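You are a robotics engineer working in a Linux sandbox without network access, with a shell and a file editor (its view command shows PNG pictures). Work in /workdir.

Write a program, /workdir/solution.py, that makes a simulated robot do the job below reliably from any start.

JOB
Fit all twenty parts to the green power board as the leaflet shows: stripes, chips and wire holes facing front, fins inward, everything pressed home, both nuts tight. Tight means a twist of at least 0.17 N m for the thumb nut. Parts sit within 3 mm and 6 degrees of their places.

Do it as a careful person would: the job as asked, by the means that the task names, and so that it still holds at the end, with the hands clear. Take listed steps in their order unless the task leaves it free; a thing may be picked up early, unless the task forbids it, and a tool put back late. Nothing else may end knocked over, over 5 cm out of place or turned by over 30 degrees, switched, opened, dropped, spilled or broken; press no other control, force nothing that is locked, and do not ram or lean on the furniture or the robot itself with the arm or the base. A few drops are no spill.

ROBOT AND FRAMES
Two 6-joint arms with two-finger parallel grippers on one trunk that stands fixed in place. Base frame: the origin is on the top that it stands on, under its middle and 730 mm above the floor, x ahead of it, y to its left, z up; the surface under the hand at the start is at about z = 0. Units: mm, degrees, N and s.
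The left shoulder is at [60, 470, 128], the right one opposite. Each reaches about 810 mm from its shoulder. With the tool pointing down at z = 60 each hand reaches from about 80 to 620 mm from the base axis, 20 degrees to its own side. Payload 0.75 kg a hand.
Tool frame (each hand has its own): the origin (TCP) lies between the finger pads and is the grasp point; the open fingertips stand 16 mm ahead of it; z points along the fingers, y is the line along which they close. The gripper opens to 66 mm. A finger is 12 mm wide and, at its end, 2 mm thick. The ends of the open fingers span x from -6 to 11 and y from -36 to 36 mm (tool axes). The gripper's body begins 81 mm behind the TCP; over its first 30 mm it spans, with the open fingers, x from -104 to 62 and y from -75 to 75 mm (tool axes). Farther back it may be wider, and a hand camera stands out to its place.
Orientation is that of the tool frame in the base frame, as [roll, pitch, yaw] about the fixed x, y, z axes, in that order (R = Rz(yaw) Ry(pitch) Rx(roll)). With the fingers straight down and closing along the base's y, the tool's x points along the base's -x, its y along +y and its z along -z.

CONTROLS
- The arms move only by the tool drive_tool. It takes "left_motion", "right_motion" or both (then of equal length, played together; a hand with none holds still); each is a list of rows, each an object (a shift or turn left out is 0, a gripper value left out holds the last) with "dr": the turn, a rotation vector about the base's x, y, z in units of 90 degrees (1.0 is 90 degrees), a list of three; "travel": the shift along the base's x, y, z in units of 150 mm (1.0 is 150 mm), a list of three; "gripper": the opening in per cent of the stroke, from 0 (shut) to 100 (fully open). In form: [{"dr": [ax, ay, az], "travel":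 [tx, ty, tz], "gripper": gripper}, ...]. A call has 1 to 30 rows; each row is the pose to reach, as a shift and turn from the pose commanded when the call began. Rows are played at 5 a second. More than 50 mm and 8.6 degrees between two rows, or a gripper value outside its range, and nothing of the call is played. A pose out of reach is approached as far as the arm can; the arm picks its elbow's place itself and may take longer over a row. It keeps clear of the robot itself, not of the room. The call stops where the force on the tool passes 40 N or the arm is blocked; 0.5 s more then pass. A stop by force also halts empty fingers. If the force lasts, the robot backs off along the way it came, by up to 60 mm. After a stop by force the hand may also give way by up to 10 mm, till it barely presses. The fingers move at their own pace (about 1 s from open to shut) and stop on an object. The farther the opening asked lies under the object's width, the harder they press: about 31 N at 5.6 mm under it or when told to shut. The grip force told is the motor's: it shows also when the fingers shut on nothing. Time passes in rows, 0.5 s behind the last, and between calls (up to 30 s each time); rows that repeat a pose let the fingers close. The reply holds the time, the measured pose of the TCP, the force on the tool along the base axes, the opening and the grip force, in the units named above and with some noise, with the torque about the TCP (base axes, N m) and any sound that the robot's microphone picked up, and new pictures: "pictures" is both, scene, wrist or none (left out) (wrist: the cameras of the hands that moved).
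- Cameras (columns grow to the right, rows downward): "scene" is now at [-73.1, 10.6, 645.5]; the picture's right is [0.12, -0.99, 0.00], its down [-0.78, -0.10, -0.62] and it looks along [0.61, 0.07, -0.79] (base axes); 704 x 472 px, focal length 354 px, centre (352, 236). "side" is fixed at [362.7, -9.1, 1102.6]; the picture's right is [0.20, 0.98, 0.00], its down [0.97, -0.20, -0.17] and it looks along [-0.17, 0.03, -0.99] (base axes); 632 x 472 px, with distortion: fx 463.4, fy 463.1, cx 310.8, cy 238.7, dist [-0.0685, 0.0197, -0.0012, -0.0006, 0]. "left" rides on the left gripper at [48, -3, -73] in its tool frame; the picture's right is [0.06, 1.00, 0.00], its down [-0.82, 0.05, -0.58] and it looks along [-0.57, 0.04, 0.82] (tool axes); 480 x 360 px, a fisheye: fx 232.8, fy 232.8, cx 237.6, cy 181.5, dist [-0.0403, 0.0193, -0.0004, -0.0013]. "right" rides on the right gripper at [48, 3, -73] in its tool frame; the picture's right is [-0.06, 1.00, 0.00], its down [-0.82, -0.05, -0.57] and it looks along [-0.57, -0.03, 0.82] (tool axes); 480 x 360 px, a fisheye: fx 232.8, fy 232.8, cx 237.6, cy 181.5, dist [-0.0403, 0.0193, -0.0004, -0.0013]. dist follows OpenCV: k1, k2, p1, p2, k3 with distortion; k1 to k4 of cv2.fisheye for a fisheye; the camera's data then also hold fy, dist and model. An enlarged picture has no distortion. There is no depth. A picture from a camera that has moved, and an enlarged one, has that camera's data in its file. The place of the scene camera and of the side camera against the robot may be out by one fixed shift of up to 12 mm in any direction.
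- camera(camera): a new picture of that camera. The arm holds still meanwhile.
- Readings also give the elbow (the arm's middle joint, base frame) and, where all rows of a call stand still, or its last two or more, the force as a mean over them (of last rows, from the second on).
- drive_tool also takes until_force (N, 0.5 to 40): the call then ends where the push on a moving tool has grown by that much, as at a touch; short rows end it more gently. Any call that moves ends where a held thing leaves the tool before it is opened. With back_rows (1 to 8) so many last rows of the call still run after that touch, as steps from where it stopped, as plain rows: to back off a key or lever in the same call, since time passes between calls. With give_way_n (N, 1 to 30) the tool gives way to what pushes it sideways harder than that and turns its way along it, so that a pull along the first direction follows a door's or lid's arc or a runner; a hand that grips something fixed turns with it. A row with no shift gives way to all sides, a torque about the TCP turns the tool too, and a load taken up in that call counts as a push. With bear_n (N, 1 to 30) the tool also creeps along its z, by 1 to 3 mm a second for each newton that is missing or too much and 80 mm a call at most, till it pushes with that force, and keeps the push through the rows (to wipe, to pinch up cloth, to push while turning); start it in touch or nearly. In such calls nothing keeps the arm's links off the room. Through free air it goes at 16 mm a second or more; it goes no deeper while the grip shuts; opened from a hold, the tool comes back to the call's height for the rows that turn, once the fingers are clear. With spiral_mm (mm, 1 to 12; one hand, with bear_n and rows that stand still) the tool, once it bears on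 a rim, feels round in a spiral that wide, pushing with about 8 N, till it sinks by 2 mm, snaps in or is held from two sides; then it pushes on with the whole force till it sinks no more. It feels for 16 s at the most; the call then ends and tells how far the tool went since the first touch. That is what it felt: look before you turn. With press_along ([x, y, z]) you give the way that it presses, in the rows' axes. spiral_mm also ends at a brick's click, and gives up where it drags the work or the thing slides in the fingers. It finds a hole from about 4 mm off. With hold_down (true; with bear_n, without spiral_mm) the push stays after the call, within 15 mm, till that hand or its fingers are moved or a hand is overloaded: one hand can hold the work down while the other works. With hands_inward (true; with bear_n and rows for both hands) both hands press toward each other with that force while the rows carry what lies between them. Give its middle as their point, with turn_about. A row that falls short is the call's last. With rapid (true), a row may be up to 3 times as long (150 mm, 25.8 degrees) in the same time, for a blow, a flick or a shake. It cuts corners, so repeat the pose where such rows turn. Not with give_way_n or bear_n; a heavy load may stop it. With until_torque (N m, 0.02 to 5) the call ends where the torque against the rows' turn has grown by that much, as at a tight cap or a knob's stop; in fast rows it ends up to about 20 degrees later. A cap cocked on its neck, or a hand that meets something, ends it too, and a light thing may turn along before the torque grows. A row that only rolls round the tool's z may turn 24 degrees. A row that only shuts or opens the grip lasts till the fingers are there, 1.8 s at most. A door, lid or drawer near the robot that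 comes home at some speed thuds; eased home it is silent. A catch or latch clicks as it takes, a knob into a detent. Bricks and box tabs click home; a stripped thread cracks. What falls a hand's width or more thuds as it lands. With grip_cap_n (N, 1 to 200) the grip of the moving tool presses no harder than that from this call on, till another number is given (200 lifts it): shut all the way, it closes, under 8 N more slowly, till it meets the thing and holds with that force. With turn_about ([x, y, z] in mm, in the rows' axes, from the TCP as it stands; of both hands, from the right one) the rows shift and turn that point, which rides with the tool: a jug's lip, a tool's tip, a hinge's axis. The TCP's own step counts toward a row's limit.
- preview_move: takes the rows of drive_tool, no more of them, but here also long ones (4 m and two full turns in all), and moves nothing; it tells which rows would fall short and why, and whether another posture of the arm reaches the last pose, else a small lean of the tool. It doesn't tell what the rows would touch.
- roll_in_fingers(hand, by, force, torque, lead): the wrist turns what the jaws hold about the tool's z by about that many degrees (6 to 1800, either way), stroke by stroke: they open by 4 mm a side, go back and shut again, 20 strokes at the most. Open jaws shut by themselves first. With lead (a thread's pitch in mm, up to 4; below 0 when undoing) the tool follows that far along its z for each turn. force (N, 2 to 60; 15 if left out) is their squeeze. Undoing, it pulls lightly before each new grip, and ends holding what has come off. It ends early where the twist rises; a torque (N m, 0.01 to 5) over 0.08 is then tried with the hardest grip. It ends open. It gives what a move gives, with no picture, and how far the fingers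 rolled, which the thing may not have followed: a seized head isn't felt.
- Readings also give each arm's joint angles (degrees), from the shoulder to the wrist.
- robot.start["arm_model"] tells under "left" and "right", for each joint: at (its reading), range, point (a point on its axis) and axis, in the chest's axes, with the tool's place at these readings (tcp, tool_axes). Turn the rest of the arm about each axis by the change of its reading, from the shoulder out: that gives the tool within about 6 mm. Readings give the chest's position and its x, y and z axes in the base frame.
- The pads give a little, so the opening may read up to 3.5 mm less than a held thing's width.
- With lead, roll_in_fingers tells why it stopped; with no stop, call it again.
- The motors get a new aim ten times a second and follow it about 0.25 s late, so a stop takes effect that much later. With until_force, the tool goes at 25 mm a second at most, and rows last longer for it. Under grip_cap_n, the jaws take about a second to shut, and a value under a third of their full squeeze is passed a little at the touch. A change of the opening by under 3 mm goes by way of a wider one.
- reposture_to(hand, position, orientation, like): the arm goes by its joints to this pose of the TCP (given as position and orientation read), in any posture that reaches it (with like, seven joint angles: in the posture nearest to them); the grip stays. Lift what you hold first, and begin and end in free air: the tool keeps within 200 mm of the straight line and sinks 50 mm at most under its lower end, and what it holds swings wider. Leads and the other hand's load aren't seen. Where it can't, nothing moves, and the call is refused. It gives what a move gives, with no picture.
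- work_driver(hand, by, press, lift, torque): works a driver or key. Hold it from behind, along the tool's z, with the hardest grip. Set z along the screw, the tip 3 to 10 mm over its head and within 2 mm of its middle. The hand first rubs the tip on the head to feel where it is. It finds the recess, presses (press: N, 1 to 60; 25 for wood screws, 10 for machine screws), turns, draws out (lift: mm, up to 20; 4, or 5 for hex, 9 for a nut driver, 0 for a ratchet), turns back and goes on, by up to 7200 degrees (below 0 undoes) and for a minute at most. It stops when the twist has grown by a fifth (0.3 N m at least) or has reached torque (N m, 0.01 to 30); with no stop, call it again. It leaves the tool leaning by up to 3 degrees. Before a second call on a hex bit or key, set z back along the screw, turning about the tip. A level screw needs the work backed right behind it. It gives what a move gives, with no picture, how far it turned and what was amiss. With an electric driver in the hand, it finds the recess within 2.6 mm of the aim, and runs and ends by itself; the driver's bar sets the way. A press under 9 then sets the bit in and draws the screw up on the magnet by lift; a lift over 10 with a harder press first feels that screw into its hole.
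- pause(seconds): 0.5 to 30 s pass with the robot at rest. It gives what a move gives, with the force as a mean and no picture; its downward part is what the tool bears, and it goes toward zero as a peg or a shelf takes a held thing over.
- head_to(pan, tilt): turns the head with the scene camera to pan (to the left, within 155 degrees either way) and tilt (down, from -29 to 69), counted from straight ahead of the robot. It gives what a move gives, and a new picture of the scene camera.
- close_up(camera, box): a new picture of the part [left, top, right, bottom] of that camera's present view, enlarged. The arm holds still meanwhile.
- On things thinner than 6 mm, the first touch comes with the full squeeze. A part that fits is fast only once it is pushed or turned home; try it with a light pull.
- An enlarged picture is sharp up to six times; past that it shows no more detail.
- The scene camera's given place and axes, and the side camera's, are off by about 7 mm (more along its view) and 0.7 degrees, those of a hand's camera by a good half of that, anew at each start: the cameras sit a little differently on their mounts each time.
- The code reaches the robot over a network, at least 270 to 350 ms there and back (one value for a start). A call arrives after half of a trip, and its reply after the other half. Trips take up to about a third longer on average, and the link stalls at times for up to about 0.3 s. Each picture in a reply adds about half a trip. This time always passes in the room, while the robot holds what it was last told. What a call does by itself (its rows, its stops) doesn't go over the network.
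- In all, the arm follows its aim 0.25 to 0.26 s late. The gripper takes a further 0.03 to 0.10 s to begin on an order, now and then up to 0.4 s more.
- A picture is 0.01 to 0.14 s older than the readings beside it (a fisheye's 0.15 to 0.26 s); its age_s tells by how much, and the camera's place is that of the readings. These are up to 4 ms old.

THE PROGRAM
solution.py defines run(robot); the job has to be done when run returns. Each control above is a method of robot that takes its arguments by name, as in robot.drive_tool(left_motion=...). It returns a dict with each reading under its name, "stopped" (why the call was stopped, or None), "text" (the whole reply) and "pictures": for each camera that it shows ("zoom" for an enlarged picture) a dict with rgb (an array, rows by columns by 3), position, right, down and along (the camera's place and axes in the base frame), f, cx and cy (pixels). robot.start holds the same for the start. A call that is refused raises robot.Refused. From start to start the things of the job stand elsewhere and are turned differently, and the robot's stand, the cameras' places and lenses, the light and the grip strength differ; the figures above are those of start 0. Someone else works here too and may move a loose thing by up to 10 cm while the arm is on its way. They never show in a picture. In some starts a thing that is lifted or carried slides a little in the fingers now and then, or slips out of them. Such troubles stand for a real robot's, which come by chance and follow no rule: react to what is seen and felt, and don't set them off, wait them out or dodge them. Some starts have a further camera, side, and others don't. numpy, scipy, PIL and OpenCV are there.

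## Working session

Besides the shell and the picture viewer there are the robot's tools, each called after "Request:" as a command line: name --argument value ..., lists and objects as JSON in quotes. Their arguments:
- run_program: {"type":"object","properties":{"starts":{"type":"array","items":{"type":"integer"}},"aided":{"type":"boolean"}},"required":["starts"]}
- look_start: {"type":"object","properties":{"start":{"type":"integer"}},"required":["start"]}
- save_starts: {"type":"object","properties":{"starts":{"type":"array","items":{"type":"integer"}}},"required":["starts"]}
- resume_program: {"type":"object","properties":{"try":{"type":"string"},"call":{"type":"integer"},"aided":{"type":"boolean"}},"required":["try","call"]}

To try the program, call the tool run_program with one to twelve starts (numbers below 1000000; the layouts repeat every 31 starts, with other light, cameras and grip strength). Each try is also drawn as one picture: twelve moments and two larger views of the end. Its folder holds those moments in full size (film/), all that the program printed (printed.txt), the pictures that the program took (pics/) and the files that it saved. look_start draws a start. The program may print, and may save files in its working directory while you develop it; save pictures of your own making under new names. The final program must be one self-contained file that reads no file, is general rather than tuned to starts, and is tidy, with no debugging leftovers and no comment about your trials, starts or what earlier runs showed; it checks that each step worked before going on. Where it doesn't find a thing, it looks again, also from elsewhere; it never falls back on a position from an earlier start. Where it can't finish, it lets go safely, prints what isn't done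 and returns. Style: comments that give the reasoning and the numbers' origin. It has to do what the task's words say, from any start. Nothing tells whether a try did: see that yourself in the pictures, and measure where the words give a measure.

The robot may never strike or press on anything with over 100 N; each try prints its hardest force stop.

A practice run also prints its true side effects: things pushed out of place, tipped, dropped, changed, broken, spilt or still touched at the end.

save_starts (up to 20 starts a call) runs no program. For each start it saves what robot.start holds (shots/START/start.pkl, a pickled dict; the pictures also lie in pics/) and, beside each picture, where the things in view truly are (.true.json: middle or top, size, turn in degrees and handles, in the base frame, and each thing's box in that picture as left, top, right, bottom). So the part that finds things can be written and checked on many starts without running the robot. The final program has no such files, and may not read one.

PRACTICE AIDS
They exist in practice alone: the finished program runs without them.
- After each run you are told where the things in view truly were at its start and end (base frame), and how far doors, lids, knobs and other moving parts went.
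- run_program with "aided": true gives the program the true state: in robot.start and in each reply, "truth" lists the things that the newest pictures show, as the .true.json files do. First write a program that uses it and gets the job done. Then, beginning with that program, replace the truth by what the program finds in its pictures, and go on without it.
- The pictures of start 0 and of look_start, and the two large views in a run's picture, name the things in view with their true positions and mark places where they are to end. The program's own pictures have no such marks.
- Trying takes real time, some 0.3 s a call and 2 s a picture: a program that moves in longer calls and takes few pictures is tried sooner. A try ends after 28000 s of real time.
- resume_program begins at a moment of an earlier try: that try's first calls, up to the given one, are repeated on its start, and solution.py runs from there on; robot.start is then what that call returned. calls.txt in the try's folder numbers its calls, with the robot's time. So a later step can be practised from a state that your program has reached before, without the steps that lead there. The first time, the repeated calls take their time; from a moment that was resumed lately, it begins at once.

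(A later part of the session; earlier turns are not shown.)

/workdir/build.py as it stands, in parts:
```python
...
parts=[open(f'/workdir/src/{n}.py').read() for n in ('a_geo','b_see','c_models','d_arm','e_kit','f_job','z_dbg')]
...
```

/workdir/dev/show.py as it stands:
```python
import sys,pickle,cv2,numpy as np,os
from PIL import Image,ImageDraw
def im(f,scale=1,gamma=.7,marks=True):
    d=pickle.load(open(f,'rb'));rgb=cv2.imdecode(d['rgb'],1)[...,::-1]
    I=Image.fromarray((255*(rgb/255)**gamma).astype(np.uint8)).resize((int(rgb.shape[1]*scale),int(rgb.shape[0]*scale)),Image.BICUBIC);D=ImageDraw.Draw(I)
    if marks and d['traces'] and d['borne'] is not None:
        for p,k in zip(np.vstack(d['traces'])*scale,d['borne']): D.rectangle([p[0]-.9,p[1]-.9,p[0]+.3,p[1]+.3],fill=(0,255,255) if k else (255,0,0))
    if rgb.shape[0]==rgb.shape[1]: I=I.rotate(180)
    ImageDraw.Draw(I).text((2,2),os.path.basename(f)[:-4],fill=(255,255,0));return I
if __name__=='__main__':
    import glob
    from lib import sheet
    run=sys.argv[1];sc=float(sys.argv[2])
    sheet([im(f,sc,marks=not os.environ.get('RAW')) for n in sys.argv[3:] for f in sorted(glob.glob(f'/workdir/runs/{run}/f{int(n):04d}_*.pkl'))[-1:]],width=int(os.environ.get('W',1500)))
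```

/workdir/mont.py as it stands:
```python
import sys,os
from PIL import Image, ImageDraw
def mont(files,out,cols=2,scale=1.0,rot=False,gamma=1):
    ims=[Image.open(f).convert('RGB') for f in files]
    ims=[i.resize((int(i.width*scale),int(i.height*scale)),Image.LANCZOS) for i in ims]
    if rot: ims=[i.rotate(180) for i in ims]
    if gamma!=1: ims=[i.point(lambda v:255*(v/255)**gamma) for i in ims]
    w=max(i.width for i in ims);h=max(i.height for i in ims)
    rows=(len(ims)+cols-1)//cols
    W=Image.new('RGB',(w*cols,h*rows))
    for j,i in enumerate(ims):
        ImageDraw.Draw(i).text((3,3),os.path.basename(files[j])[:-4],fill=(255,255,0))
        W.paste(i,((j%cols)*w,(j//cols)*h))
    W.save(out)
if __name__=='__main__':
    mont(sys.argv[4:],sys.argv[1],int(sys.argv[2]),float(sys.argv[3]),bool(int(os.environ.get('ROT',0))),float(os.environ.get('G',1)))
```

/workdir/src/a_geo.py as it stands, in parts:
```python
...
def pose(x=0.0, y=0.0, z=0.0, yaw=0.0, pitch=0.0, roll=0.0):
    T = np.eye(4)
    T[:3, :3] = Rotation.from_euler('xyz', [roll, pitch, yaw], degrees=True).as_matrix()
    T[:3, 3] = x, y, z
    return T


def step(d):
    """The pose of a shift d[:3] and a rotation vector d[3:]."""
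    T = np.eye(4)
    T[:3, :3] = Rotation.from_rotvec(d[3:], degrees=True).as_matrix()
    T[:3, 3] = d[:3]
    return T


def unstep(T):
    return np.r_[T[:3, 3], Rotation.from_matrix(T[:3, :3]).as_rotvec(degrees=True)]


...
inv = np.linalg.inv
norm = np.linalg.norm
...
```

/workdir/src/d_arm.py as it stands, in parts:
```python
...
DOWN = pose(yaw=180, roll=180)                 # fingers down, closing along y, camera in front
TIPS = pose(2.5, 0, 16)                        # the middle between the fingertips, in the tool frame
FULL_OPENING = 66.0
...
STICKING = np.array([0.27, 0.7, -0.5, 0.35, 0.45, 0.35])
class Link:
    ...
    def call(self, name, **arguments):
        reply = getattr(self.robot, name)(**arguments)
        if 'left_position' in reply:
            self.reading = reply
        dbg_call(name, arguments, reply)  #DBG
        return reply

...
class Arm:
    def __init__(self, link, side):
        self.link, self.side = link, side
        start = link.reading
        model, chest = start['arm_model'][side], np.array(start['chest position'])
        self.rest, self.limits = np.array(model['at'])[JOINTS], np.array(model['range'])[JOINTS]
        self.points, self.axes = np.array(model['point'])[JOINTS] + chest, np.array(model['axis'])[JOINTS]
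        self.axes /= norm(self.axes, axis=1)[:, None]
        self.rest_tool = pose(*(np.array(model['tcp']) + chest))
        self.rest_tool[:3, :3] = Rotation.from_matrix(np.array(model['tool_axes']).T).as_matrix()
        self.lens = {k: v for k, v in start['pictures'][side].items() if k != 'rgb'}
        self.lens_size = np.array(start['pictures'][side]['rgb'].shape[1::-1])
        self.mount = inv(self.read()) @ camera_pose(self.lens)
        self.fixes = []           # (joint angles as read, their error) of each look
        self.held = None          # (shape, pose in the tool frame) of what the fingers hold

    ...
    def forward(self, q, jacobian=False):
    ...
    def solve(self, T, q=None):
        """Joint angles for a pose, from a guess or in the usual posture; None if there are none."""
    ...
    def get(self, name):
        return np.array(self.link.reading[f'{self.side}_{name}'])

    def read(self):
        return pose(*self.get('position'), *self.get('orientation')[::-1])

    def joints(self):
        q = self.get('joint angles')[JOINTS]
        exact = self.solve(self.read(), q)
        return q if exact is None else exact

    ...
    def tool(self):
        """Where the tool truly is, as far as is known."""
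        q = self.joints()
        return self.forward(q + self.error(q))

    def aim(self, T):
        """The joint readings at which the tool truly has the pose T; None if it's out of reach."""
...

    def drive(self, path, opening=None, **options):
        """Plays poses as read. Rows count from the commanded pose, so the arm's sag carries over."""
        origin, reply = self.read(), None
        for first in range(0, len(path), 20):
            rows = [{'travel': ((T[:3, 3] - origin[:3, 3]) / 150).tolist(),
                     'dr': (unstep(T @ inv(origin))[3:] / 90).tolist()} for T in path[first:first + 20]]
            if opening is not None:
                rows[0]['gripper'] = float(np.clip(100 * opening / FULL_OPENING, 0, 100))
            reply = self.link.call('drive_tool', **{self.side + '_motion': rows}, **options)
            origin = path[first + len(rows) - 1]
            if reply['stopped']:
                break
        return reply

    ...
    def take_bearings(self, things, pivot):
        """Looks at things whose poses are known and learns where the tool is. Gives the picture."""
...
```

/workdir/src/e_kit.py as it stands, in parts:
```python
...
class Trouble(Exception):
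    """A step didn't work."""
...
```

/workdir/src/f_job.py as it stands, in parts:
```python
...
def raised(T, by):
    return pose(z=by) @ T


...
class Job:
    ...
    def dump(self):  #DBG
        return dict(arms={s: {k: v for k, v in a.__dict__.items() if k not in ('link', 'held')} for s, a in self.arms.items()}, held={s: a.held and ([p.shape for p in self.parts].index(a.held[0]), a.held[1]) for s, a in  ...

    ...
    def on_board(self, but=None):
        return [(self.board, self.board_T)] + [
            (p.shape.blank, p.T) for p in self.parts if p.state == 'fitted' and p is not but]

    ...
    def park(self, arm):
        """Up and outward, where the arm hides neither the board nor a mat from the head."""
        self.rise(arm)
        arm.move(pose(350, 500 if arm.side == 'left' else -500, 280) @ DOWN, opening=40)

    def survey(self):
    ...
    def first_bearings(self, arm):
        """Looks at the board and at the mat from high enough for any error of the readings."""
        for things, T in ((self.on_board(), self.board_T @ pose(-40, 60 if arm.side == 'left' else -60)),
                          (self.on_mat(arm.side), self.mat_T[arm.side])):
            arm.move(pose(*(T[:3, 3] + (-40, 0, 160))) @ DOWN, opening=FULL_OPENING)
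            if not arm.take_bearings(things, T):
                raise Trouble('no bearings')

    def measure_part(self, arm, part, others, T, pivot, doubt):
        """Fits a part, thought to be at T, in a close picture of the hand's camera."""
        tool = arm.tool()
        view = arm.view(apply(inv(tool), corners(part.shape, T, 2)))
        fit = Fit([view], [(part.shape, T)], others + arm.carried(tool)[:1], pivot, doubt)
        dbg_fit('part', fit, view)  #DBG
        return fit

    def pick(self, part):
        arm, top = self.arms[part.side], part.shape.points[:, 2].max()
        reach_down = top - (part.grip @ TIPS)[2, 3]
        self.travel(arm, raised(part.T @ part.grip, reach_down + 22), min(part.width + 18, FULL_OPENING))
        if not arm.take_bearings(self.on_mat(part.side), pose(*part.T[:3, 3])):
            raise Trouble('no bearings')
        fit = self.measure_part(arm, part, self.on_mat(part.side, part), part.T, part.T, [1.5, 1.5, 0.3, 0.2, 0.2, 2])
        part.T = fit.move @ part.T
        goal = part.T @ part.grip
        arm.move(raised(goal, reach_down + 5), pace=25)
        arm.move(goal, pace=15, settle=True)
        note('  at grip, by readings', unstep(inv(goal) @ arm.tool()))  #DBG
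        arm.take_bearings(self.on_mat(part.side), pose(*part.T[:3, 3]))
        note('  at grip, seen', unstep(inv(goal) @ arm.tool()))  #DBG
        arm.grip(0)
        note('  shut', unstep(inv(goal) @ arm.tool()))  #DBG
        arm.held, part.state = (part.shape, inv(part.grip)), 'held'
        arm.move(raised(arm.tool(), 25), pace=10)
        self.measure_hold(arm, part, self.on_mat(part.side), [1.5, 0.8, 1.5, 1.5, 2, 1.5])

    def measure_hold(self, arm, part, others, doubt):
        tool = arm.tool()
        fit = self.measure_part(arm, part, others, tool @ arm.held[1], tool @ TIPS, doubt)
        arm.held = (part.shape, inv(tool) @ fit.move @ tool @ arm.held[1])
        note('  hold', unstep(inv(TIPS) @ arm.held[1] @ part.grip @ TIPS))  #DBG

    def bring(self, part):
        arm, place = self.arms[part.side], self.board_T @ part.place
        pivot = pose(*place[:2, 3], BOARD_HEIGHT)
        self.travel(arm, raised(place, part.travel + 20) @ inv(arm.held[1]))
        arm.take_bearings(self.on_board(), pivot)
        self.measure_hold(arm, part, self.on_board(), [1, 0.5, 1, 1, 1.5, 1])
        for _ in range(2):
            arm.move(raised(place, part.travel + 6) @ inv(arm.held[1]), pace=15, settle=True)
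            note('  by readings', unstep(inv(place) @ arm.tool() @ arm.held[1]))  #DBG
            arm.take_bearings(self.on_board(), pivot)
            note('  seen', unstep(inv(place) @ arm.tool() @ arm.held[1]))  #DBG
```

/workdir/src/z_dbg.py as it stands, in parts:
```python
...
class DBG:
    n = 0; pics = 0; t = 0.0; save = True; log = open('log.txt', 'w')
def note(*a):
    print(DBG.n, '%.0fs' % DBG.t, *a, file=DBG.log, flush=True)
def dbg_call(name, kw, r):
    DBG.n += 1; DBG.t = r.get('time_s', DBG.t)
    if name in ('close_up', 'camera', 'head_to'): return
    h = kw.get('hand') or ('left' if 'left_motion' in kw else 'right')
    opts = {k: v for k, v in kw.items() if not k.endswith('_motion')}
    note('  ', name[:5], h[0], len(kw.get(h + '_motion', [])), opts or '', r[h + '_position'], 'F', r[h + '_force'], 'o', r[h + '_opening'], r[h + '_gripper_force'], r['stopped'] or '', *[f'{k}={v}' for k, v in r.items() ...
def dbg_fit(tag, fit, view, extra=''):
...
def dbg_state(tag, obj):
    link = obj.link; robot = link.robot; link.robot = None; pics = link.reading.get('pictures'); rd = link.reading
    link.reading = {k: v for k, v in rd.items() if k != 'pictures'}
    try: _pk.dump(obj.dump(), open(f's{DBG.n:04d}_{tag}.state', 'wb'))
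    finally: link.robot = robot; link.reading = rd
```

```bash
cd /workdir; cut -c1-230 runs/009_start1/log.txt; echo; grep -v "drive" runs/009_start2/log.txt | cut -c1-170 | tail -32
```

```text
1 2s    drive l 5  [344.6, 498.3, 277.0] F [-4.3, -1.7, -3.8] o 40.1 0.0  left joints allow a turn about the tool's z of=[160.0, -180.0]
2 2s   fit mount q0.97 158 [ 4.04 -2.8  -3.09 -0.13  0.07 -0.04]  +- [0.22 0.17 0.21 0.11 0.13 0.07]
3 4s    drive r 4  [354.1, -501.5, 274.0] F [-0.2, 0.9, -4.7] o 40.1 0.1  right joints allow a turn about the tool's z of=[180.0, -160.0]
4 4s   fit mount q0.97 137 [-0.33 -2.01  7.5  -0.11  0.06  0.41]  +- [0.23 0.19 0.27 0.12 0.13 0.09]
7 6s   fit search q0.96 784 [ 1.43  0.18 -0.48  0.38  0.07 -0.07]  +- [0.18 0.05 0.26 0.06 0.05 0.03]
9 6s   fit search q0.94 537 [ 2.18  0.94 -0.34  0.03  0.05  0.74]  +- [0.11 0.13 0.18 0.03 0.03 0.02]
11 6s   fit search q0.94 529 [-1.62 -1.01 -0.08 -0.01 -0.02 -1.12]  +- [0.15 0.12 0.21 0.05 0.05 0.03]
11 6s board [356.09  67.13  22.     0.     0.    -0.07] {'left': array([305.18, 415.94,  14.  ,   0.  ,   0.  ,   0.74]), 'right': array([ 388.63, -249.32,   14.  ,    0.  ,    0.  ,   10.88])}
12 15s    drive l 13  [278.6, 136.0, 181.2] F [-3.6, 6.5, -2.3] o 66.0 0.1  left joints allow a turn about the tool's z of=[230.0, -110.0]
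13 15s   fit bearings q0.90 500 [ 0.48  2.89  2.35 -4.66  4.37 -1.82] [-17.35 -11.56   2.35  -4.55   4.49  -4.81] +- [0.09 0.1  0.26 0.12 0.15 0.05]
14 19s    drive l 9  [263.7, 400.3, 174.3] F [5.5, -2.4, 1.4] o 66.0 0.1  left joints allow a turn about the tool's z of=[180.0, -160.0]
15 19s   fit bearings q0.94 594 [ 4.08  1.52  3.06 -0.31  0.93 -0.61] [ 4.08  1.52  3.06 -0.31  0.93 -0.61] +- [0.05 0.07 0.12 0.09 0.07 0.03]
16 22s    drive l 6  [347.5, 500.9, 284.9] F [-5.1, -0.9, -4.0] o 40.1 0.1  left joints allow a turn about the tool's z of=[160.0, -190.0]
17 26s    drive r 17  [273.6, 7.7, 184.4] F [-5.0, -13.6, -5.4] o 66.0 0.1  right joints allow a turn about the tool's z of=[100.0, -240.0]
18 26s   fit bearings q0.86 529 [ 0.31 -0.66 -1.24  1.48  3.55  0.13] [-6.9   4.73 -1.24  1.48  3.55  0.13] +- [0.12 0.1  0.31 0.14 0.16 0.05]
19 30s    drive r 9  [350.4, -242.6, 170.2] F [6.4, 5.6, 2.2] o 66.0 0.1  right joints allow a turn about the tool's z of=[130.0, -210.0]
20 30s   fit bearings q0.91 639 [-1.38  1.12 -1.82  0.73  0.42 -0.33] [-1.38  1.12 -1.82  0.73  0.42 -0.33] +- [0.07 0.09 0.16 0.14 0.14 0.05]
21 34s    drive r 10  [350.0, -498.9, 289.0] F [-2.6, 1.8, -4.7] o 40.1 0.1  right joints allow a turn about the tool's z of=[180.0, -160.0]
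22 36s    drive r 8  [332.5, -338.5, 137.9] F [0.1, -0.6, 3.1] o 47.9 0.0  right joints allow a turn about the tool's z of=[160.0, -180.0]
23 38s    drive r 5  [335.0, -339.1, 75.0] F [0.6, 0.3, 2.1] o 47.9 0.0  right joints allow a turn about the tool's z of=[160.0, -180.0]
24 38s   fit bearings q0.91 519 [-0.27  0.93 -0.27  0.17  0.07 -0.04] [-0.27  0.93 -0.27  0.17  0.07 -0.04] +- [0.08 0.07 0.18 0.17 0.08 0.05]
25 38s   fit part q0.90 241 [ 0.12  0.07 -0.34  0.11 -0.13  0.07]  +- [0.03 0.05 0.07 0.15 0.06 0.07]
26 41s    drive r 2  [333.7, -339.1, 59.0] F [0.9, 0.5, 2.8] o 47.9 0.0  right joints allow a turn about the tool's z of=[160.0, -180.0]
27 44s    drive r 14  [331.8, -341.6, 31.4] F [-0.5, -0.1, -2.5] o 47.9 0.0  right joints allow a turn about the tool's z of=[160.0, -180.0]
27 44s   at grip, by readings [ 2.62 -1.43  6.68 -0.11  0.95  0.1 ]
28 44s   fit bearings q0.91 557 [-0.39 -0.04  0.46 -0.05  0.19 -0.04] [-0.39 -0.04  0.46 -0.05  0.19 -0.04] +- [0.06 0.06 0.1  0.1  0.05 0.04]
28 44s   at grip, seen [ 2.28 -1.47  7.15 -0.12  0.76  0.06]
29 47s    drive r 2  [331.6, -341.4, 31.7] F [0.7, 0.1, -0.4] o 28.9 32.8  right joints allow a turn about the tool's z of=[160.0, -180.0]
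29 47s   shut [ 2.43 -1.25  6.85 -0.12  0.75  0.06]
30 49s    drive r 5  [328.6, -342.2, 51.9] F [0.1, -0.1, -5.9] o 28.9 33.2  right joints allow a turn about the tool's z of=[160.0, -180.0]
31 49s   fit part q0.24 187 [ 3.42  0.13  1.9  -0.62 -0.17 -0.12]  +- [0.08 0.07 0.11 0.34 0.16 0.18]
31 49s   hold [ 3.42  0.13  1.9  -0.62 -0.17 -0.12]
32 52s    drive r 6  [330.2, -340.4, 136.1] F [0.0, 0.6, -5.7] o 28.9 32.6  right joints allow a turn about the tool's z of=[160.0, -180.0]
33 54s    drive r 10  [397.5, -38.6, 137.8] F [-9.2, -12.3, -3.6] o 28.9 33.2  right joints allow a turn about the tool's z of=[120.0, -220.0]
34 56s    drive r 5  [391.1, -45.1, 60.6] F [8.1, 9.1, -0.6] o 28.9 32.7  right joints allow a turn about the tool's z of=[120.0, -220.0]
35 56s   fit bearings q0.97 599 [-1.23  0.82  0.29 -0.09 -0.05 -0.01] [-1.23  0.82  0.29 -0.09 -0.05 -0.01] +- [0.03 0.05 0.1  0.07 0.08 0.03]
36 56s   fit part q0.24 187 [ 0.34 -0.21 -0.61 -0.4   0.48 -0.18]  +- [0.06 0.06 0.09 0.28 0.12 0.16]
36 56s   hold [ 3.77 -0.08  1.26 -1.01  0.31 -0.3 ]
37 61s    drive r 13  [395.3, -42.3, 60.4] F [5.3, 6.4, -0.1] o 28.9 33.2  right joints allow a turn about the tool's z of=[120.0, -220.0]
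37 61s   by readings [ 1.73 -1.56 12.16  0.33 -0.16 -0.33]
38 61s   fit bearings q0.92 625 [ 0.12 -0.13  0.22  0.14  0.01 -0.05] [ 0.12 -0.13  0.22  0.14  0.01 -0.05] +- [0.03 0.05 0.1  0.08 0.08 0.03]
38 61s   seen [ 1.6  -1.39 11.94  0.19 -0.17 -0.29]
39 66s    drive r 13  [394.1, -39.6, 64.9] F [0.3, -0.1, -0.6] o 28.9 32.9  right joints allow a turn about the tool's z of=[120.0, -220.0]
39 66s   by readings [ 0.46  1.37 16.4   0.37 -0.26  0.16]
40 66s   fit bearings q0.93 668 [ 0.13  0.12 -0.16 -0.04 -0.05  0.08] [ 0.13  0.12 -0.16 -0.04 -0.05  0.08] +- [0.03 0.05 0.11 0.07 0.08 0.03]
40 66s   seen [ 0.35  1.24 16.56  0.42 -0.22  0.08]
41 69s    drive r 10 {'bear_n': 12, 'press_along': [0, 0, -1]} [395.8, -37.3, 45.3] F [2.4, 3.3, 15.4] o 28.9 33.1  right joints allow a turn about the tool's z of=[120.0, -220.0]
41 69s bear [ 2.15  4.25 -3.06  2.07 -1.36  0.23]
41 69s time_s: 69.1
left_position: [348.9, 501.7, 285.4]
left_orientation: [-174.5, 2.7, 174.5]
left_force: [-0.7, 0.0, 0.5]
left_mean force: [-0.33, -0.12, 0.22]
left_ft_torque: [-0.03, 0.0, 0.05]
left_opening: 40.1
left_gripper_force: 0.1
left_joint angles: [-10.4, -13.0, 0.0, 93.4, 6.1, 98.5, -15.2]
left_elbow: [50.1, 468.0, 433.9]
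right_position: [395.8, -37.3, 45.3]
right_orientation: [176.6, -1.2, 178.5]
right_force: [2.4, 3.3, 15.4]
right_mean force: [2.57, 3.19, 7.32]
right_ft_torque: [-0.48, 0.14, 0.01]
right_opening: 28.9
right_gripper_force: 33.1
right_joint angles: [51.1, 42.8, 0.0, 59.3,
42 69s   fit bearings q0.92 594 [-0.42 -0.38 -0.22 -0.03  0.02  0.01] [-0.42 -0.38 -0.22 -0.03  0.02  0.01] +- [0.03 0.05 0.09 0.07 0.07 0.03]
43 69s   fit part q0.36 117 [ 0.04  0.16 -0.55  0.45 -2.02  0.17]  +- [0.09 0.08 0.1  0.35 0.25 0.19]
43 69s   hold [ 3.77  0.08  0.84 -0.56 -1.72 -0.14]
43 69s seen [ 2.81  4.72 -2.4   1.65 -3.4   0.04]
44 73s    drive r 10 {'bear_n': 25, 'press_along': [0, 0, -1]} [397.6, -34.9, 45.0] F [0.2, -0.1, 26.2] o 28.9 33.1  right joints allow a turn about the tool's z of=[120.0, -220.0]
44 73s bear [ 4.82  7.71 -2.73  2.78 -4.27  0.13]
45 73s   fit bearings q0.94 622 [-0.06 -0.    0.11  0.01  0.07 -0.02] [-0.06 -0.    0.11  0.01  0.07 -0.02] +- [0.03 0.05 0.1  0.07 0.08 0.03]
46 73s   fit part q0.39 114 [ 0.03  0.06  0.2   0.32  1.93 -0.32]  +- [0.08 0.06 0.09 0.27 0.17 0.16]
46 73s   hold [ 3.82  0.12  0.91 -0.25  0.22 -0.46]
46 73s seen [ 4.59  7.71 -2.93  2.44 -2.42  0.5 ]
47 76s    drive r 2  [397.2, -29.9, 40.7] F [4.9, 9.0, 17.3] o 43.5 0.0  right joints allow a turn about the tool's z of=[120.0, -220.0]
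48 78s    drive r 5  [391.2, -39.3, 46.1] F [-6.7, -8.1, -2.0] o 44.9 0.0  right joints allow a turn about the tool's z of=[120.0, -220.0]
49 78s   fit bearings q0.92 562 [-0.08 -0.12 -0.13 -0.08 -0.09 -0.  ] [-0.08 -0.12 -0.13 -0.08 -0.09 -0.  ] +- [0.02 0.05 0.09 0.07 0.07 0.03]
50 78s   fit part q0.06 186 [ 0.08 -0.36 -2.44  3.29 -2.16  0.71]  +- [0.16 0.13 0.16 0.36 0.31 0.22]

40 62s   fit bearings q0.98 549 [0.33 0.04 0.13 0.01 0.02 0.02] [0.33 0.04 0.13 0.01 0.02 0.02] +- [0.02 0.05 0.12 0.08 0.08 0.03]
40 62s   seen [-0.6   0.37  6.42 -0.3   0.18  0.04]
41 66s bear [ 1.72  2.82 -8.1   1.4  -1.13  0.15]
41 66s time_s: 65.8
left_position: [335.7, 486.9, 283.1]
left_orientation: [-176.8, 1.5, -178.3]
left_force: [-0.3, 0.0, -0.2]
left_mean force: [-0.55, -0.03, -0.17]
left_ft_torque: [0.03, 0.0, 0.02]
left_opening: 40.0
left_gripper_force: 0.1
left_joint angles: [-5.9, -15.8, 0.0, 96.3, 3.4, 98.2, -3.7]
left_elbow: [35.8, 468.0, 433.0]
right_position: [341.8, -87.3, 38.5]
right_orientation: [176.7, 1.1, -177.1]
right_force: [-1.9, -3.8, 15.6]
right_mean force: [0.67, 0.74, 8.47]
right_ft_torque: [-0.19, 0.22, 0.03]
right_opening: 0.0
right_gripper_force: 24.5
right_joint angles: [53.1, 27.8, 0.0, 87.4
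42 66s   fit bearings q0.97 497 [ 0.46  0.03 -0.45 -0.03 -0.08  0.03] [ 0.46  0.03 -0.45 -0.03 -0.08  0.03] +- [0.03 0.05 0.11 0.08 0.07 0.03]
43 66s   fit part q0.21 62 [ 0.56 -0.17 -0.18 -0.22 -0.03 -0.02]  +- [0.25 0.17 0.3  0.68 0.62 0.36]
43 66s   hold [ 1.4   1.07  0.24  0.73  0.45 -0.24]
43 66s seen [ 0.69  2.65 -7.48  1.64 -1.08  0.15]
44 70s bear [ 0.68  2.7  -7.52  1.95 -1.26  0.26]
45 70s   fit bearings q0.97 497 [-0.03 -0.   -0.07  0.    0.07  0.  ] [-0.03 -0.   -0.07  0.    0.07  0.  ] +- [0.03 0.05 0.11 0.08 0.07 0.03]
46 70s   fit part q0.23 64 [ 0.13  0.03 -0.35 -0.43 -1.22  0.42]  +- [0.22 0.17 0.25 0.7  0.61 0.36]
46 70s   hold [ 1.52  1.11 -0.09  0.3  -0.77  0.19]
46 70s seen [ 0.75  2.79 -7.12  2.39 -2.54 -0.19]
49 75s   fit bearings q0.97 542 [-0.21  0.15  0.31  0.08 -0.1   0.01] [-0.21  0.15  0.31  0.08 -0.1   0.01] +- [0.02 0.05 0.07 0.08 0.07 0.03]
50 75s   fit part q0.16 176 [ 1.24 -1.21 -5.34  1.34 -0.34 -0.07]  +- [0.15 0.1  0.14 0.29 0.36 0.29]
```

```bash
cd /workdir; sed -n '/^22 /,/^36 /p' runs/009_start2/log.txt | sed 's/right joints allow.*//' | cut -c1-150; cd dev; python3 show.py 009_start1 0.78 28 31 35 43; cp ../tmp/m.png ../tmp/a.png;  python3 show.py 009_start2 0.78 25 28 31 36; cd ..; python3 mont.py tmp/m.png 1 1 tmp/a.png tmp/m.png
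```

```text
22 36s    drive r 9  [173.2, -374.0, 126.4] F [4.1, 1.9, 1.7] o 48.0 0.1  
23 38s    drive r 4  [175.5, -371.9, 78.9] F [-1.1, 1.1, 3.7] o 48.0 0.1  right hand out of reach, approached as far as the arm can=row 3 (row 3: the 
24 38s   fit bearings q0.92 563 [-4.07  0.25  3.86 -0.02 -0.28  0.1 ] [-4.07  0.25  3.86 -0.02 -0.28  0.1 ] +- [0.07 0.07 0.17 0.14 0.08 0.05]
25 38s   fit part q0.92 236 [ 0.03  0.14 -0.27  0.12 -0.02  0.12]  +- [0.03 0.05 0.07 0.14 0.06 0.07]
26 40s    drive r 3  [175.1, -372.0, 78.3] F [-1.4, -0.5, 3.5] o 48.0 0.1  right hand out of reach, approached as far as the arm can=row 1 (row 1: the
27 42s    drive r 16  [175.0, -372.1, 78.1] F [-1.7, 0.2, 3.0] o 48.0 0.0  right hand out of reach, approached as far as the arm can=row 1 (row 1: the
27 42s   at grip, by readings [ -4.02   1.81 -39.83  -0.35  -0.09   0.51]
28 42s   fit bearings q0.94 564 [-0.18  0.11 -0.2   0.13 -0.03  0.08] [-0.18  0.11 -0.2   0.13 -0.03  0.08] +- [0.07 0.07 0.16 0.15 0.08 0.05]
28 42s   at grip, seen [ -4.24   1.87 -40.03  -0.22  -0.09   0.59]
29 44s    drive r 2  [174.8, -372.1, 77.3] F [0.9, -0.4, 2.7] o 0.0 24.6  
29 44s   shut [ -3.98   1.92 -39.22  -0.03  -0.19   0.68]
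30 46s    drive r 5  [173.0, -374.4, 97.3] F [0.8, 1.7, -2.6] o 0.0 24.7  
31 46s   fit part q0.17 143 [ 2.1   0.99  1.2   1.    0.72 -0.37]  +- [0.09 0.11 0.25 0.54 0.18 0.32]
31 46s   hold [ 2.1   0.99  1.2   1.    0.72 -0.37]
32 48s    drive r 3  [174.2, -374.1, 132.1] F [1.1, 1.8, -4.6] o 0.0 24.4  
33 51s    drive r 11  [341.0, -87.0, 133.2] F [-5.6, -6.8, -1.9] o 0.0 24.6  
34 53s    drive r 4  [340.4, -86.0, 80.7] F [0.5, 0.8, 4.0] o 0.0 24.6  
35 53s   fit bearings q0.97 674 [ 1.2  -2.53 -3.11 -0.27 -0.21  0.07] [ 1.2  -2.53 -3.11 -0.27 -0.21  0.07] +- [0.03 0.05 0.15 0.09 0.09 0.03]
36 53s   fit part q0.05 138 [-1.25  0.24 -0.79 -0.05 -0.24  0.15]  +- [0.12 0.08 0.28 0.47 0.24 0.34]
```

View /workdir/tmp/m.png

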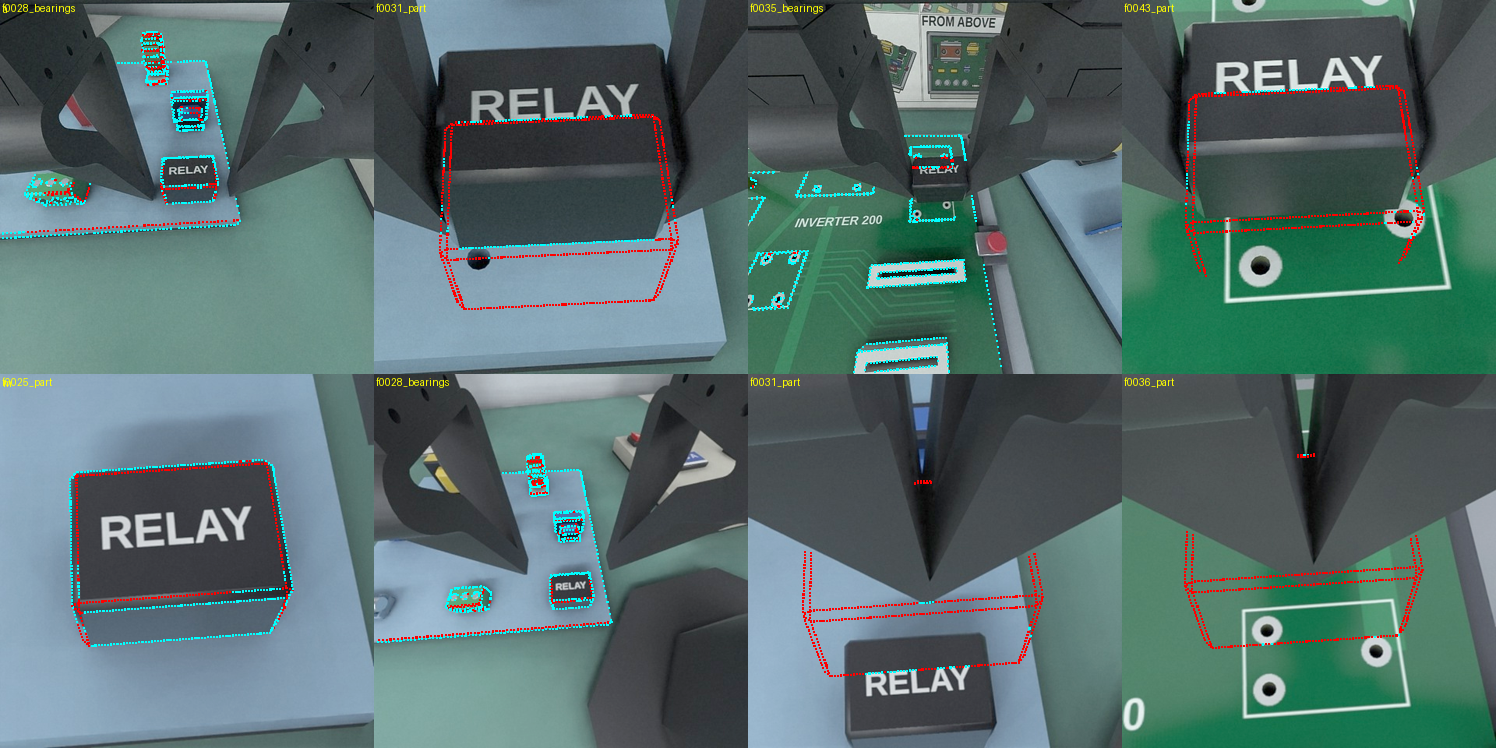

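```bash
cd /workdir; grep -h "out of reach" runs/009_start2/log.txt | cut -c90-600 | head -3; grep -l preview runs/*/calls.txt; grep -h -A6 -i "preview\|fall short" runs/00[2-8]*/printed.txt | head -30 | cut -c1-400
```

```text
of reach, approached as far as the arm can=row 3 (row 3: the arm would meet the robot's body; short by 4.0 mm and 0.0 degrees) right joints allow a turn about the tool's z of=[0.0, -100.0]
 of reach, approached as far as the arm can=row 1 (row 1: the arm would meet the robot's body; short by 10.0 mm and 0.0 degrees) right joints allow a turn about the tool's z of=[0.0, -100.0]
 of reach, approached as far as the arm can=row 1 (row 1: the arm would meet the robot's body; short by 8.0 mm and 0.0 degrees) right joints allow a turn about the tool's z of=[0.0, -100.0]
```

```bash
cd /workdir; python3 - <<'EOF'
s=open('/workdir/src/d_arm.py').read()
s=s.replace("""        self.held = None  ""","""        self.command = self.read()  # the pose last commanded, as far as the rows tell
        self.sag = np.zeros(6)    # read less commanded joint angles, when settled
        self.held = None  """)
a=s.index("    def drive(self");b=s.index("    # Looks")
s=s[:a]+'''    def rows(self, path):
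        return [{'travel': ((T[:3, 3] - self.command[:3, 3]) / 150).tolist(),
                 'dr': (unstep(T @ inv(self.command))[3:] / 90).tolist()} for T in path]

    def drive(self, path, opening=None, **options):
        """Commands a list of poses, five a second."""
        for first in range(0, len(path), 20):
            rows = self.rows(path[first:first + 20])
            if opening is not None:
                rows[0]['gripper'] = float(np.clip(100 * opening / FULL_OPENING, 0, 100))
            reply = self.link.call('drive_tool', **{self.side + '_motion': rows}, **options)
            self.command = path[first + len(rows) - 1]
            DBG.data.append((self.side, self.command, self.joints(), self.solve(self.command, self.joints()), self.forward(self.joints(), True)[1], np.r_[self.link.reading.get(self.side + '_mean force', self.get('force')), self.get('ft_torque')], options, DBG.n))  #DBG
            if reply['stopped'] or 'bear_n' in options or any('out of reach' in key for key in reply):
                self.command = self.forward(self.joints() - self.sag)
                break
        return reply

    def line(self, q1, pace):
        """Poses on a straight way from the last command to the one with the joint angles q1."""
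        here, goal = self.command, self.forward(q1)
        q0 = self.solve(here, self.joints())
        # The hand turns as its joints would, which keeps the wrist from winding past its stop.
        turns = [self.forward(q0 + s * (q1 - q0)) for s in np.linspace(0, 1, 9)]
        angle = 8 * max(norm(unstep(b @ inv(a))[3:]) for a, b in zip(turns, turns[1:]))
        count = int(np.ceil(1.3 * max(norm(goal[:3, 3] - here[:3, 3]) / pace, angle / 8, 0.1)))
        path = []
        for t in np.arange(1, count + 1) / count:
            s = 0.5 * t + 0.5 * t * t * (3 - 2 * t)
            path.append(self.forward(q0 + s * (q1 - q0)))
            path[-1][:3, 3] = here[:3, 3] + s * (goal[:3, 3] - here[:3, 3])
        return path

    def move(self, T, opening=None, settle=False, pace=45.0, **options):
        """Goes to the true pose T. To settle, a fading shake brings each joint to the middle of its play."""
        wanted = self.aim(T)
        if wanted is None:
            raise Trouble('out of reach')
        q = wanted - self.sag
        path = self.line(q, pace)
        if settle:
            path += [self.forward(q + STICKING * size * (-1) ** k) for k, size in enumerate(np.linspace(3, 0.8, 10))]
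        reply = self.drive(path + [self.forward(q)] * (2 if settle else 1), opening, **options)
        if settle:
            self.sag = self.joints() - q
            note('  sag', self.sag, 'miss', unstep(inv(T) @ self.tool()))  #DBG
        return reply

    def grip(self, opening, **options):
        return self.drive([self.command] * 2, opening, **options)

'''+s[b:]
open('/workdir/src/d_arm.py','w').write(s)
s=open('/workdir/src/f_job.py').read()
s=s.replace("min(part.width + 18, FULL_OPENING))","min(part.width + 18, FULL_OPENING), settle=True)")
s=s.replace("        arm.move(raised(goal, reach_down + 5), pace=25)\n","")
s=s.replace("arm.held, part.state = (part.shape, inv(part.grip)), 'held'","""off = unstep(inv(goal @ TIPS) @ arm.tool() @ TIPS) * (1, 0, 1, 0, 1, 0)
        arm.held, part.state = (part.shape, inv(part.grip @ TIPS @ step(off) @ inv(TIPS))), 'held'""")
s=s.replace("part.travel + 20) @ inv(arm.held[1]))","part.travel + 20) @ inv(arm.held[1]), settle=True)")
open('/workdir/src/f_job.py','w').write(s)
s=open('/workdir/src/z_dbg.py').read()
s=s.replace("n = 0; pics","data = []; n = 0; pics").replace("'stopped', 'pictures'))])","'stopped', 'pictures')) and 'joints allow' not in k], *([r[h + '_mean force']] if h + '_mean force' in r and 'bear_n' in kw else []))").replace("'camera', 'head_to')","'camera', 'head_to', 'preview_move')")
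open('/workdir/src/z_dbg.py','w').write(s)
EOF
cat > exp/e2.py <<'EOF'
def run(robot):
    job = Job(robot)
    job.survey()
    for a in job.arms.values():
        job.first_bearings(a); job.park(a)
    dbg_state('surveyed', job)
    part = job.parts[0]; arm = job.arms[part.side]
    if job.board_T[0, 3] < 345:
        first = True
        for lean in (-20, 0, 20):
            for r in (110, 130, 150, 170, 190, 210, 230):
                row = ''
                for psi in range(-180, 180, 30):
                    T = pose(60, -470, 20, 40) @ pose(r, 0, 0, psi) @ pose(pitch=-lean) @ DOWN @ inv(TIPS)
                    q = arm.aim(T); q = arm.solve(T)
                    if q is None or abs(q[5]) > 172: row += ' ?'; continue
                    up = arm.solve(raised(T, 120))
                    path = arm.line(up, 45)[::6] + [arm.forward(up), T]
                    rep = job.link.call('preview_move', right_motion=arm.rows(path))
                    if first or (r == 130 and psi == 0 and lean == 0): note({k: v for k, v in rep.items() if k != 'pictures'}); first = False
                    row += ' X' if 'short' in rep['text'] else ' .'
                note(lean, r, row)
        return
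    job.pick(part)
    job.bring(part)
    dbg_state('over', job)
    place = job.board_T @ part.place
    def show(t): note(t, unstep(inv(place) @ arm.tool() @ arm.held[1]))
    for h in (9, 7, 5, 3, 1, -1, -3, -6, -9, -12):
        arm.move(raised(place, h) @ inv(arm.held[1]), pace=5); show(h)
    arm.take_bearings(job.on_board(), place); job.measure_hold(arm, part, job.on_board(), [1, .5, 1, 1, 2, 1]); show('seen')
    arm.move(raised(place, -1) @ inv(arm.held[1]), pace=5); show(h)
    arm.grip(45); T = arm.tool() @ arm.held[1]; arm.held = None
    arm.move(raised(arm.tool(), 35), pace=15)
    arm.take_bearings(job.on_board() + [(part.shape.blank, place)], place)
    fit = job.measure_part(arm, part, job.on_board(), place, place, [1, 1, 2, 2, 2, 2])
    _pk.dump(DBG.data, open('data.pkl', 'wb'))
EOF
python3 build.py exp/e2.py
```

```text
(no output)
```

Request:
run_program --starts '[1,2,3]'

```text
start 1: the program ran to its end; ended at 91 s after 56 calls; force stops 0; side effects: none; picture: runs/010_start1/film.png
truly, at the start (base frame, mm): transistor heat sink middle [331.0, 484.0, 32.0], turned -89.0 degrees; transistor heat sink middle [333.0, 353.0, 32.0], turned -89.0 degrees; cooling fan middle [402.0, 349.0, 39.0], turned 1.0 degrees; clamp bar middle [401.0, 470.0, 19.0], turned -89.0 degrees; film capacitor middle [270.0, 513.0, 24.0], turned -89.0 degrees; film capacitor middle [271.0, 444.0, 24.0], turned -89.0 degrees; large transformer middle [451.0, -199.0, 33.0], turned -79.0 degrees; small transformer middle [397.0, -332.0, 24.0], turned -79.0 degrees; ring choke middle [467.0, -285.0, 31.0], turned 11.0 degrees; relay middle [332.0, -341.0, 22.0], turned -79.0 degrees; thumb nut middle [272.0, 379.0, 22.0], turned -89.0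 degrees; thumb nut middle [273.0, 319.0, 22.0], turned -89.0 degrees; striped capacitor middle [209.0, 513.0, 34.0], turned -89.0 degrees; striped capacitor middle [210.0, 449.0, 34.0], turned 1.0 degrees; striped capacitor middle [211.0, 385.0, 34.0], turned 91.0 degrees; striped capacitor middle [212.0, 322.0, 34.0], turned -89.0 degrees
truly, at the end (base frame, mm): transistor heat sink middle [331.0, 484.0, 32.0], turned -89.0 degrees; transistor heat sink middle [333.0, 353.0, 32.0], turned -89.0 degrees; cooling fan middle [402.0, 349.0, 39.0], turned 1.0 degrees; clamp bar middle [401.0, 470.0, 19.0], turned -89.0 degrees; film capacitor middle [270.0, 513.0, 24.0], turned -89.0 degrees; film capacitor middle [271.0, 444.0, 24.0], turned -89.0 degrees; large transformer middle [450.0, -199.0, 33.0], turned -79.0 degrees; small transformer middle [396.0, -332.0, 24.0], turned -79.0 degrees; ring choke middle [467.0, -285.0, 31.0], turned 11.0 degrees; relay middle [387.0, -38.0, 36.0], turned -90.0 degrees; thumb nut middle [272.0, 379.0, 22.0], turned -89.0 degrees; thumb nut middle [273.0, 319.0, 22.0], turned -89.0 degrees; striped capacitor middle [209.0, 513.0, 34.0], turned -89.0 degrees; striped capacitor middle [210.0, 449.0, 34.0], turned 1.0 degrees; striped capacitor middle [211.0, 385.0, 34.0], turned 91.0 degrees; striped capacitor middle [212.0, 322.0, 34.0], turned -89.0 degrees

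start 2: the program ran to its end; ended at 128 s after 252 calls; force stops 0; side effects: none; picture: runs/010_start2/film.png
truly, at the start (base frame, mm): transistor heat sink middle [342.0, 416.0, 32.0], turned -95.0 degrees; transistor heat sink middle [330.0, 286.0, 32.0], turned -95.0 degrees; cooling fan middle [399.0, 274.0, 39.0], turned -5.0 degrees; clamp bar middle [409.0, 395.0, 19.0], turned -95.0 degrees; film capacitor middle [284.0, 451.0, 24.0], turned -95.0 degrees; film capacitor middle [278.0, 382.0, 24.0], turned -95.0 degrees; large transformer middle [332.0, -285.0, 33.0], turned -100.0 degrees; small transformer middle [233.0, -390.0, 24.0], turned -100.0 degrees; ring choke middle [316.0, -372.0, 31.0], turned -10.0 degrees; relay middle [169.0, -375.0, 22.0], turned -100.0 degrees; thumb nut middle [272.0, 318.0, 22.0], turned -95.0 degrees; thumb nut middle [267.0, 258.0, 22.0], turned -95.0 degrees; striped capacitor middle [223.0, 457.0, 34.0], turned -95.0 degrees; striped capacitor middle [218.0, 393.0, 34.0], turned -5.0 degrees; striped capacitor middle [212.0, 330.0, 34.0], turned 85.0 degrees; striped capacitor middle [206.0, 267.0, 34.0], turned -95.0 degrees
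truly, at the end (base frame, mm): transistor heat sink middle [342.0, 416.0, 32.0], turned -95.0 degrees; transistor heat sink middle [330.0, 286.0, 32.0], turned -95.0 degrees; cooling fan middle [399.0, 274.0, 39.0], turned -5.0 degrees; clamp bar middle [409.0, 395.0, 19.0], turned -95.0 degrees; film capacitor middle [284.0, 451.0, 24.0], turned -95.0 degrees; film capacitor middle [278.0, 382.0, 24.0], turned -95.0 degrees; large transformer middle [332.0, -285.0, 33.0], turned -100.0 degrees; small transformer middle [233.0, -390.0, 24.0], turned -100.0 degrees; ring choke middle [316.0, -372.0, 31.0], turned -10.0 degrees; relay middle [169.0, -375.0, 22.0], turned -100.0 degrees; thumb nut middle [272.0, 318.0, 22.0], turned -95.0 degrees; thumb nut middle [267.0, 258.0, 22.0], turned -95.0 degrees; striped capacitor middle [223.0, 457.0, 34.0], turned -95.0 degrees; striped capacitor middle [218.0, 393.0, 34.0], turned -5.0 degrees; striped capacitor middle [212.0, 330.0, 34.0], turned 85.0 degrees; striped capacitor middle [206.0, 267.0, 34.0], turned -95.0 degrees

start 3: the program ran to its end; ended at 88 s after 56 calls; force stops 0; side effects: none; picture: runs/010_start3/film.png
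truly, at the start (base frame, mm): transistor heat sink middle [362.0, 493.0, 32.0], turned -90.0 degrees; transistor heat sink middle [361.0, 362.0, 32.0], turned -90.0 degrees; cooling fan middle [430.0, 356.0, 39.0], turned 0.0 degrees; clamp bar middle [431.0, 477.0, 19.0], turned -90.0 degrees; film capacitor middle [301.0, 522.0, 24.0], turned -90.0 degrees; film capacitor middle [301.0, 453.0, 24.0], turned -90.0 degrees; large transformer middle [459.0, -242.0, 33.0], turned -101.0 degrees; small transformer middle [359.0, -345.0, 24.0], turned -101.0 degrees; ring choke middle [442.0, -328.0, 31.0], turned -11.0 degrees; relay middle [295.0, -328.0, 22.0], turned -101.0 degrees; thumb nut middle [301.0, 388.0, 22.0], turned -90.0 degrees; thumb nut middle [300.0, 328.0, 22.0], turned -90.0 degrees; striped capacitor middle [240.0, 523.0, 34.0], turned -90.0 degrees; striped capacitor middle [240.0, 460.0, 34.0], turned 0.0 degrees; striped capacitor middle [239.0, 396.0, 34.0], turned 90.0 degrees; striped capacitor middle [239.0, 332.0, 34.0], turned -90.0 degrees
truly, at the end (base frame, mm): transistor heat sink middle [362.0, 493.0, 32.0], turned -90.0 degrees; transistor heat sink middle [361.0, 362.0, 32.0], turned -90.0 degrees; cooling fan middle [430.0, 356.0, 39.0], turned 0.0 degrees; clamp bar middle [431.0, 477.0, 19.0], turned -90.0 degrees; film capacitor middle [301.0, 522.0, 24.0], turned -90.0 degrees; film capacitor middle [301.0, 453.0, 24.0], turned -90.0 degrees; large transformer middle [459.0, -242.0, 33.0], turned -101.0 degrees; small transformer middle [359.0, -345.0, 24.0], turned -101.0 degrees; ring choke middle [442.0, -328.0, 31.0], turned -11.0 degrees; relay middle [388.0, -39.0, 30.0], turned -90.0 degrees; thumb nut middle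 [301.0, 388.0, 22.0], turned -90.0 degrees; thumb nut middle [300.0, 328.0, 22.0], turned -90.0 degrees; striped capacitor middle [240.0, 523.0, 34.0], turned -90.0 degrees; striped capacitor middle [240.0, 460.0, 34.0], turned 0.0 degrees; striped capacitor middle [239.0, 396.0, 34.0], turned 90.0 degrees; striped capacitor middle [239.0, 332.0, 34.0], turned -90.0 degrees
```

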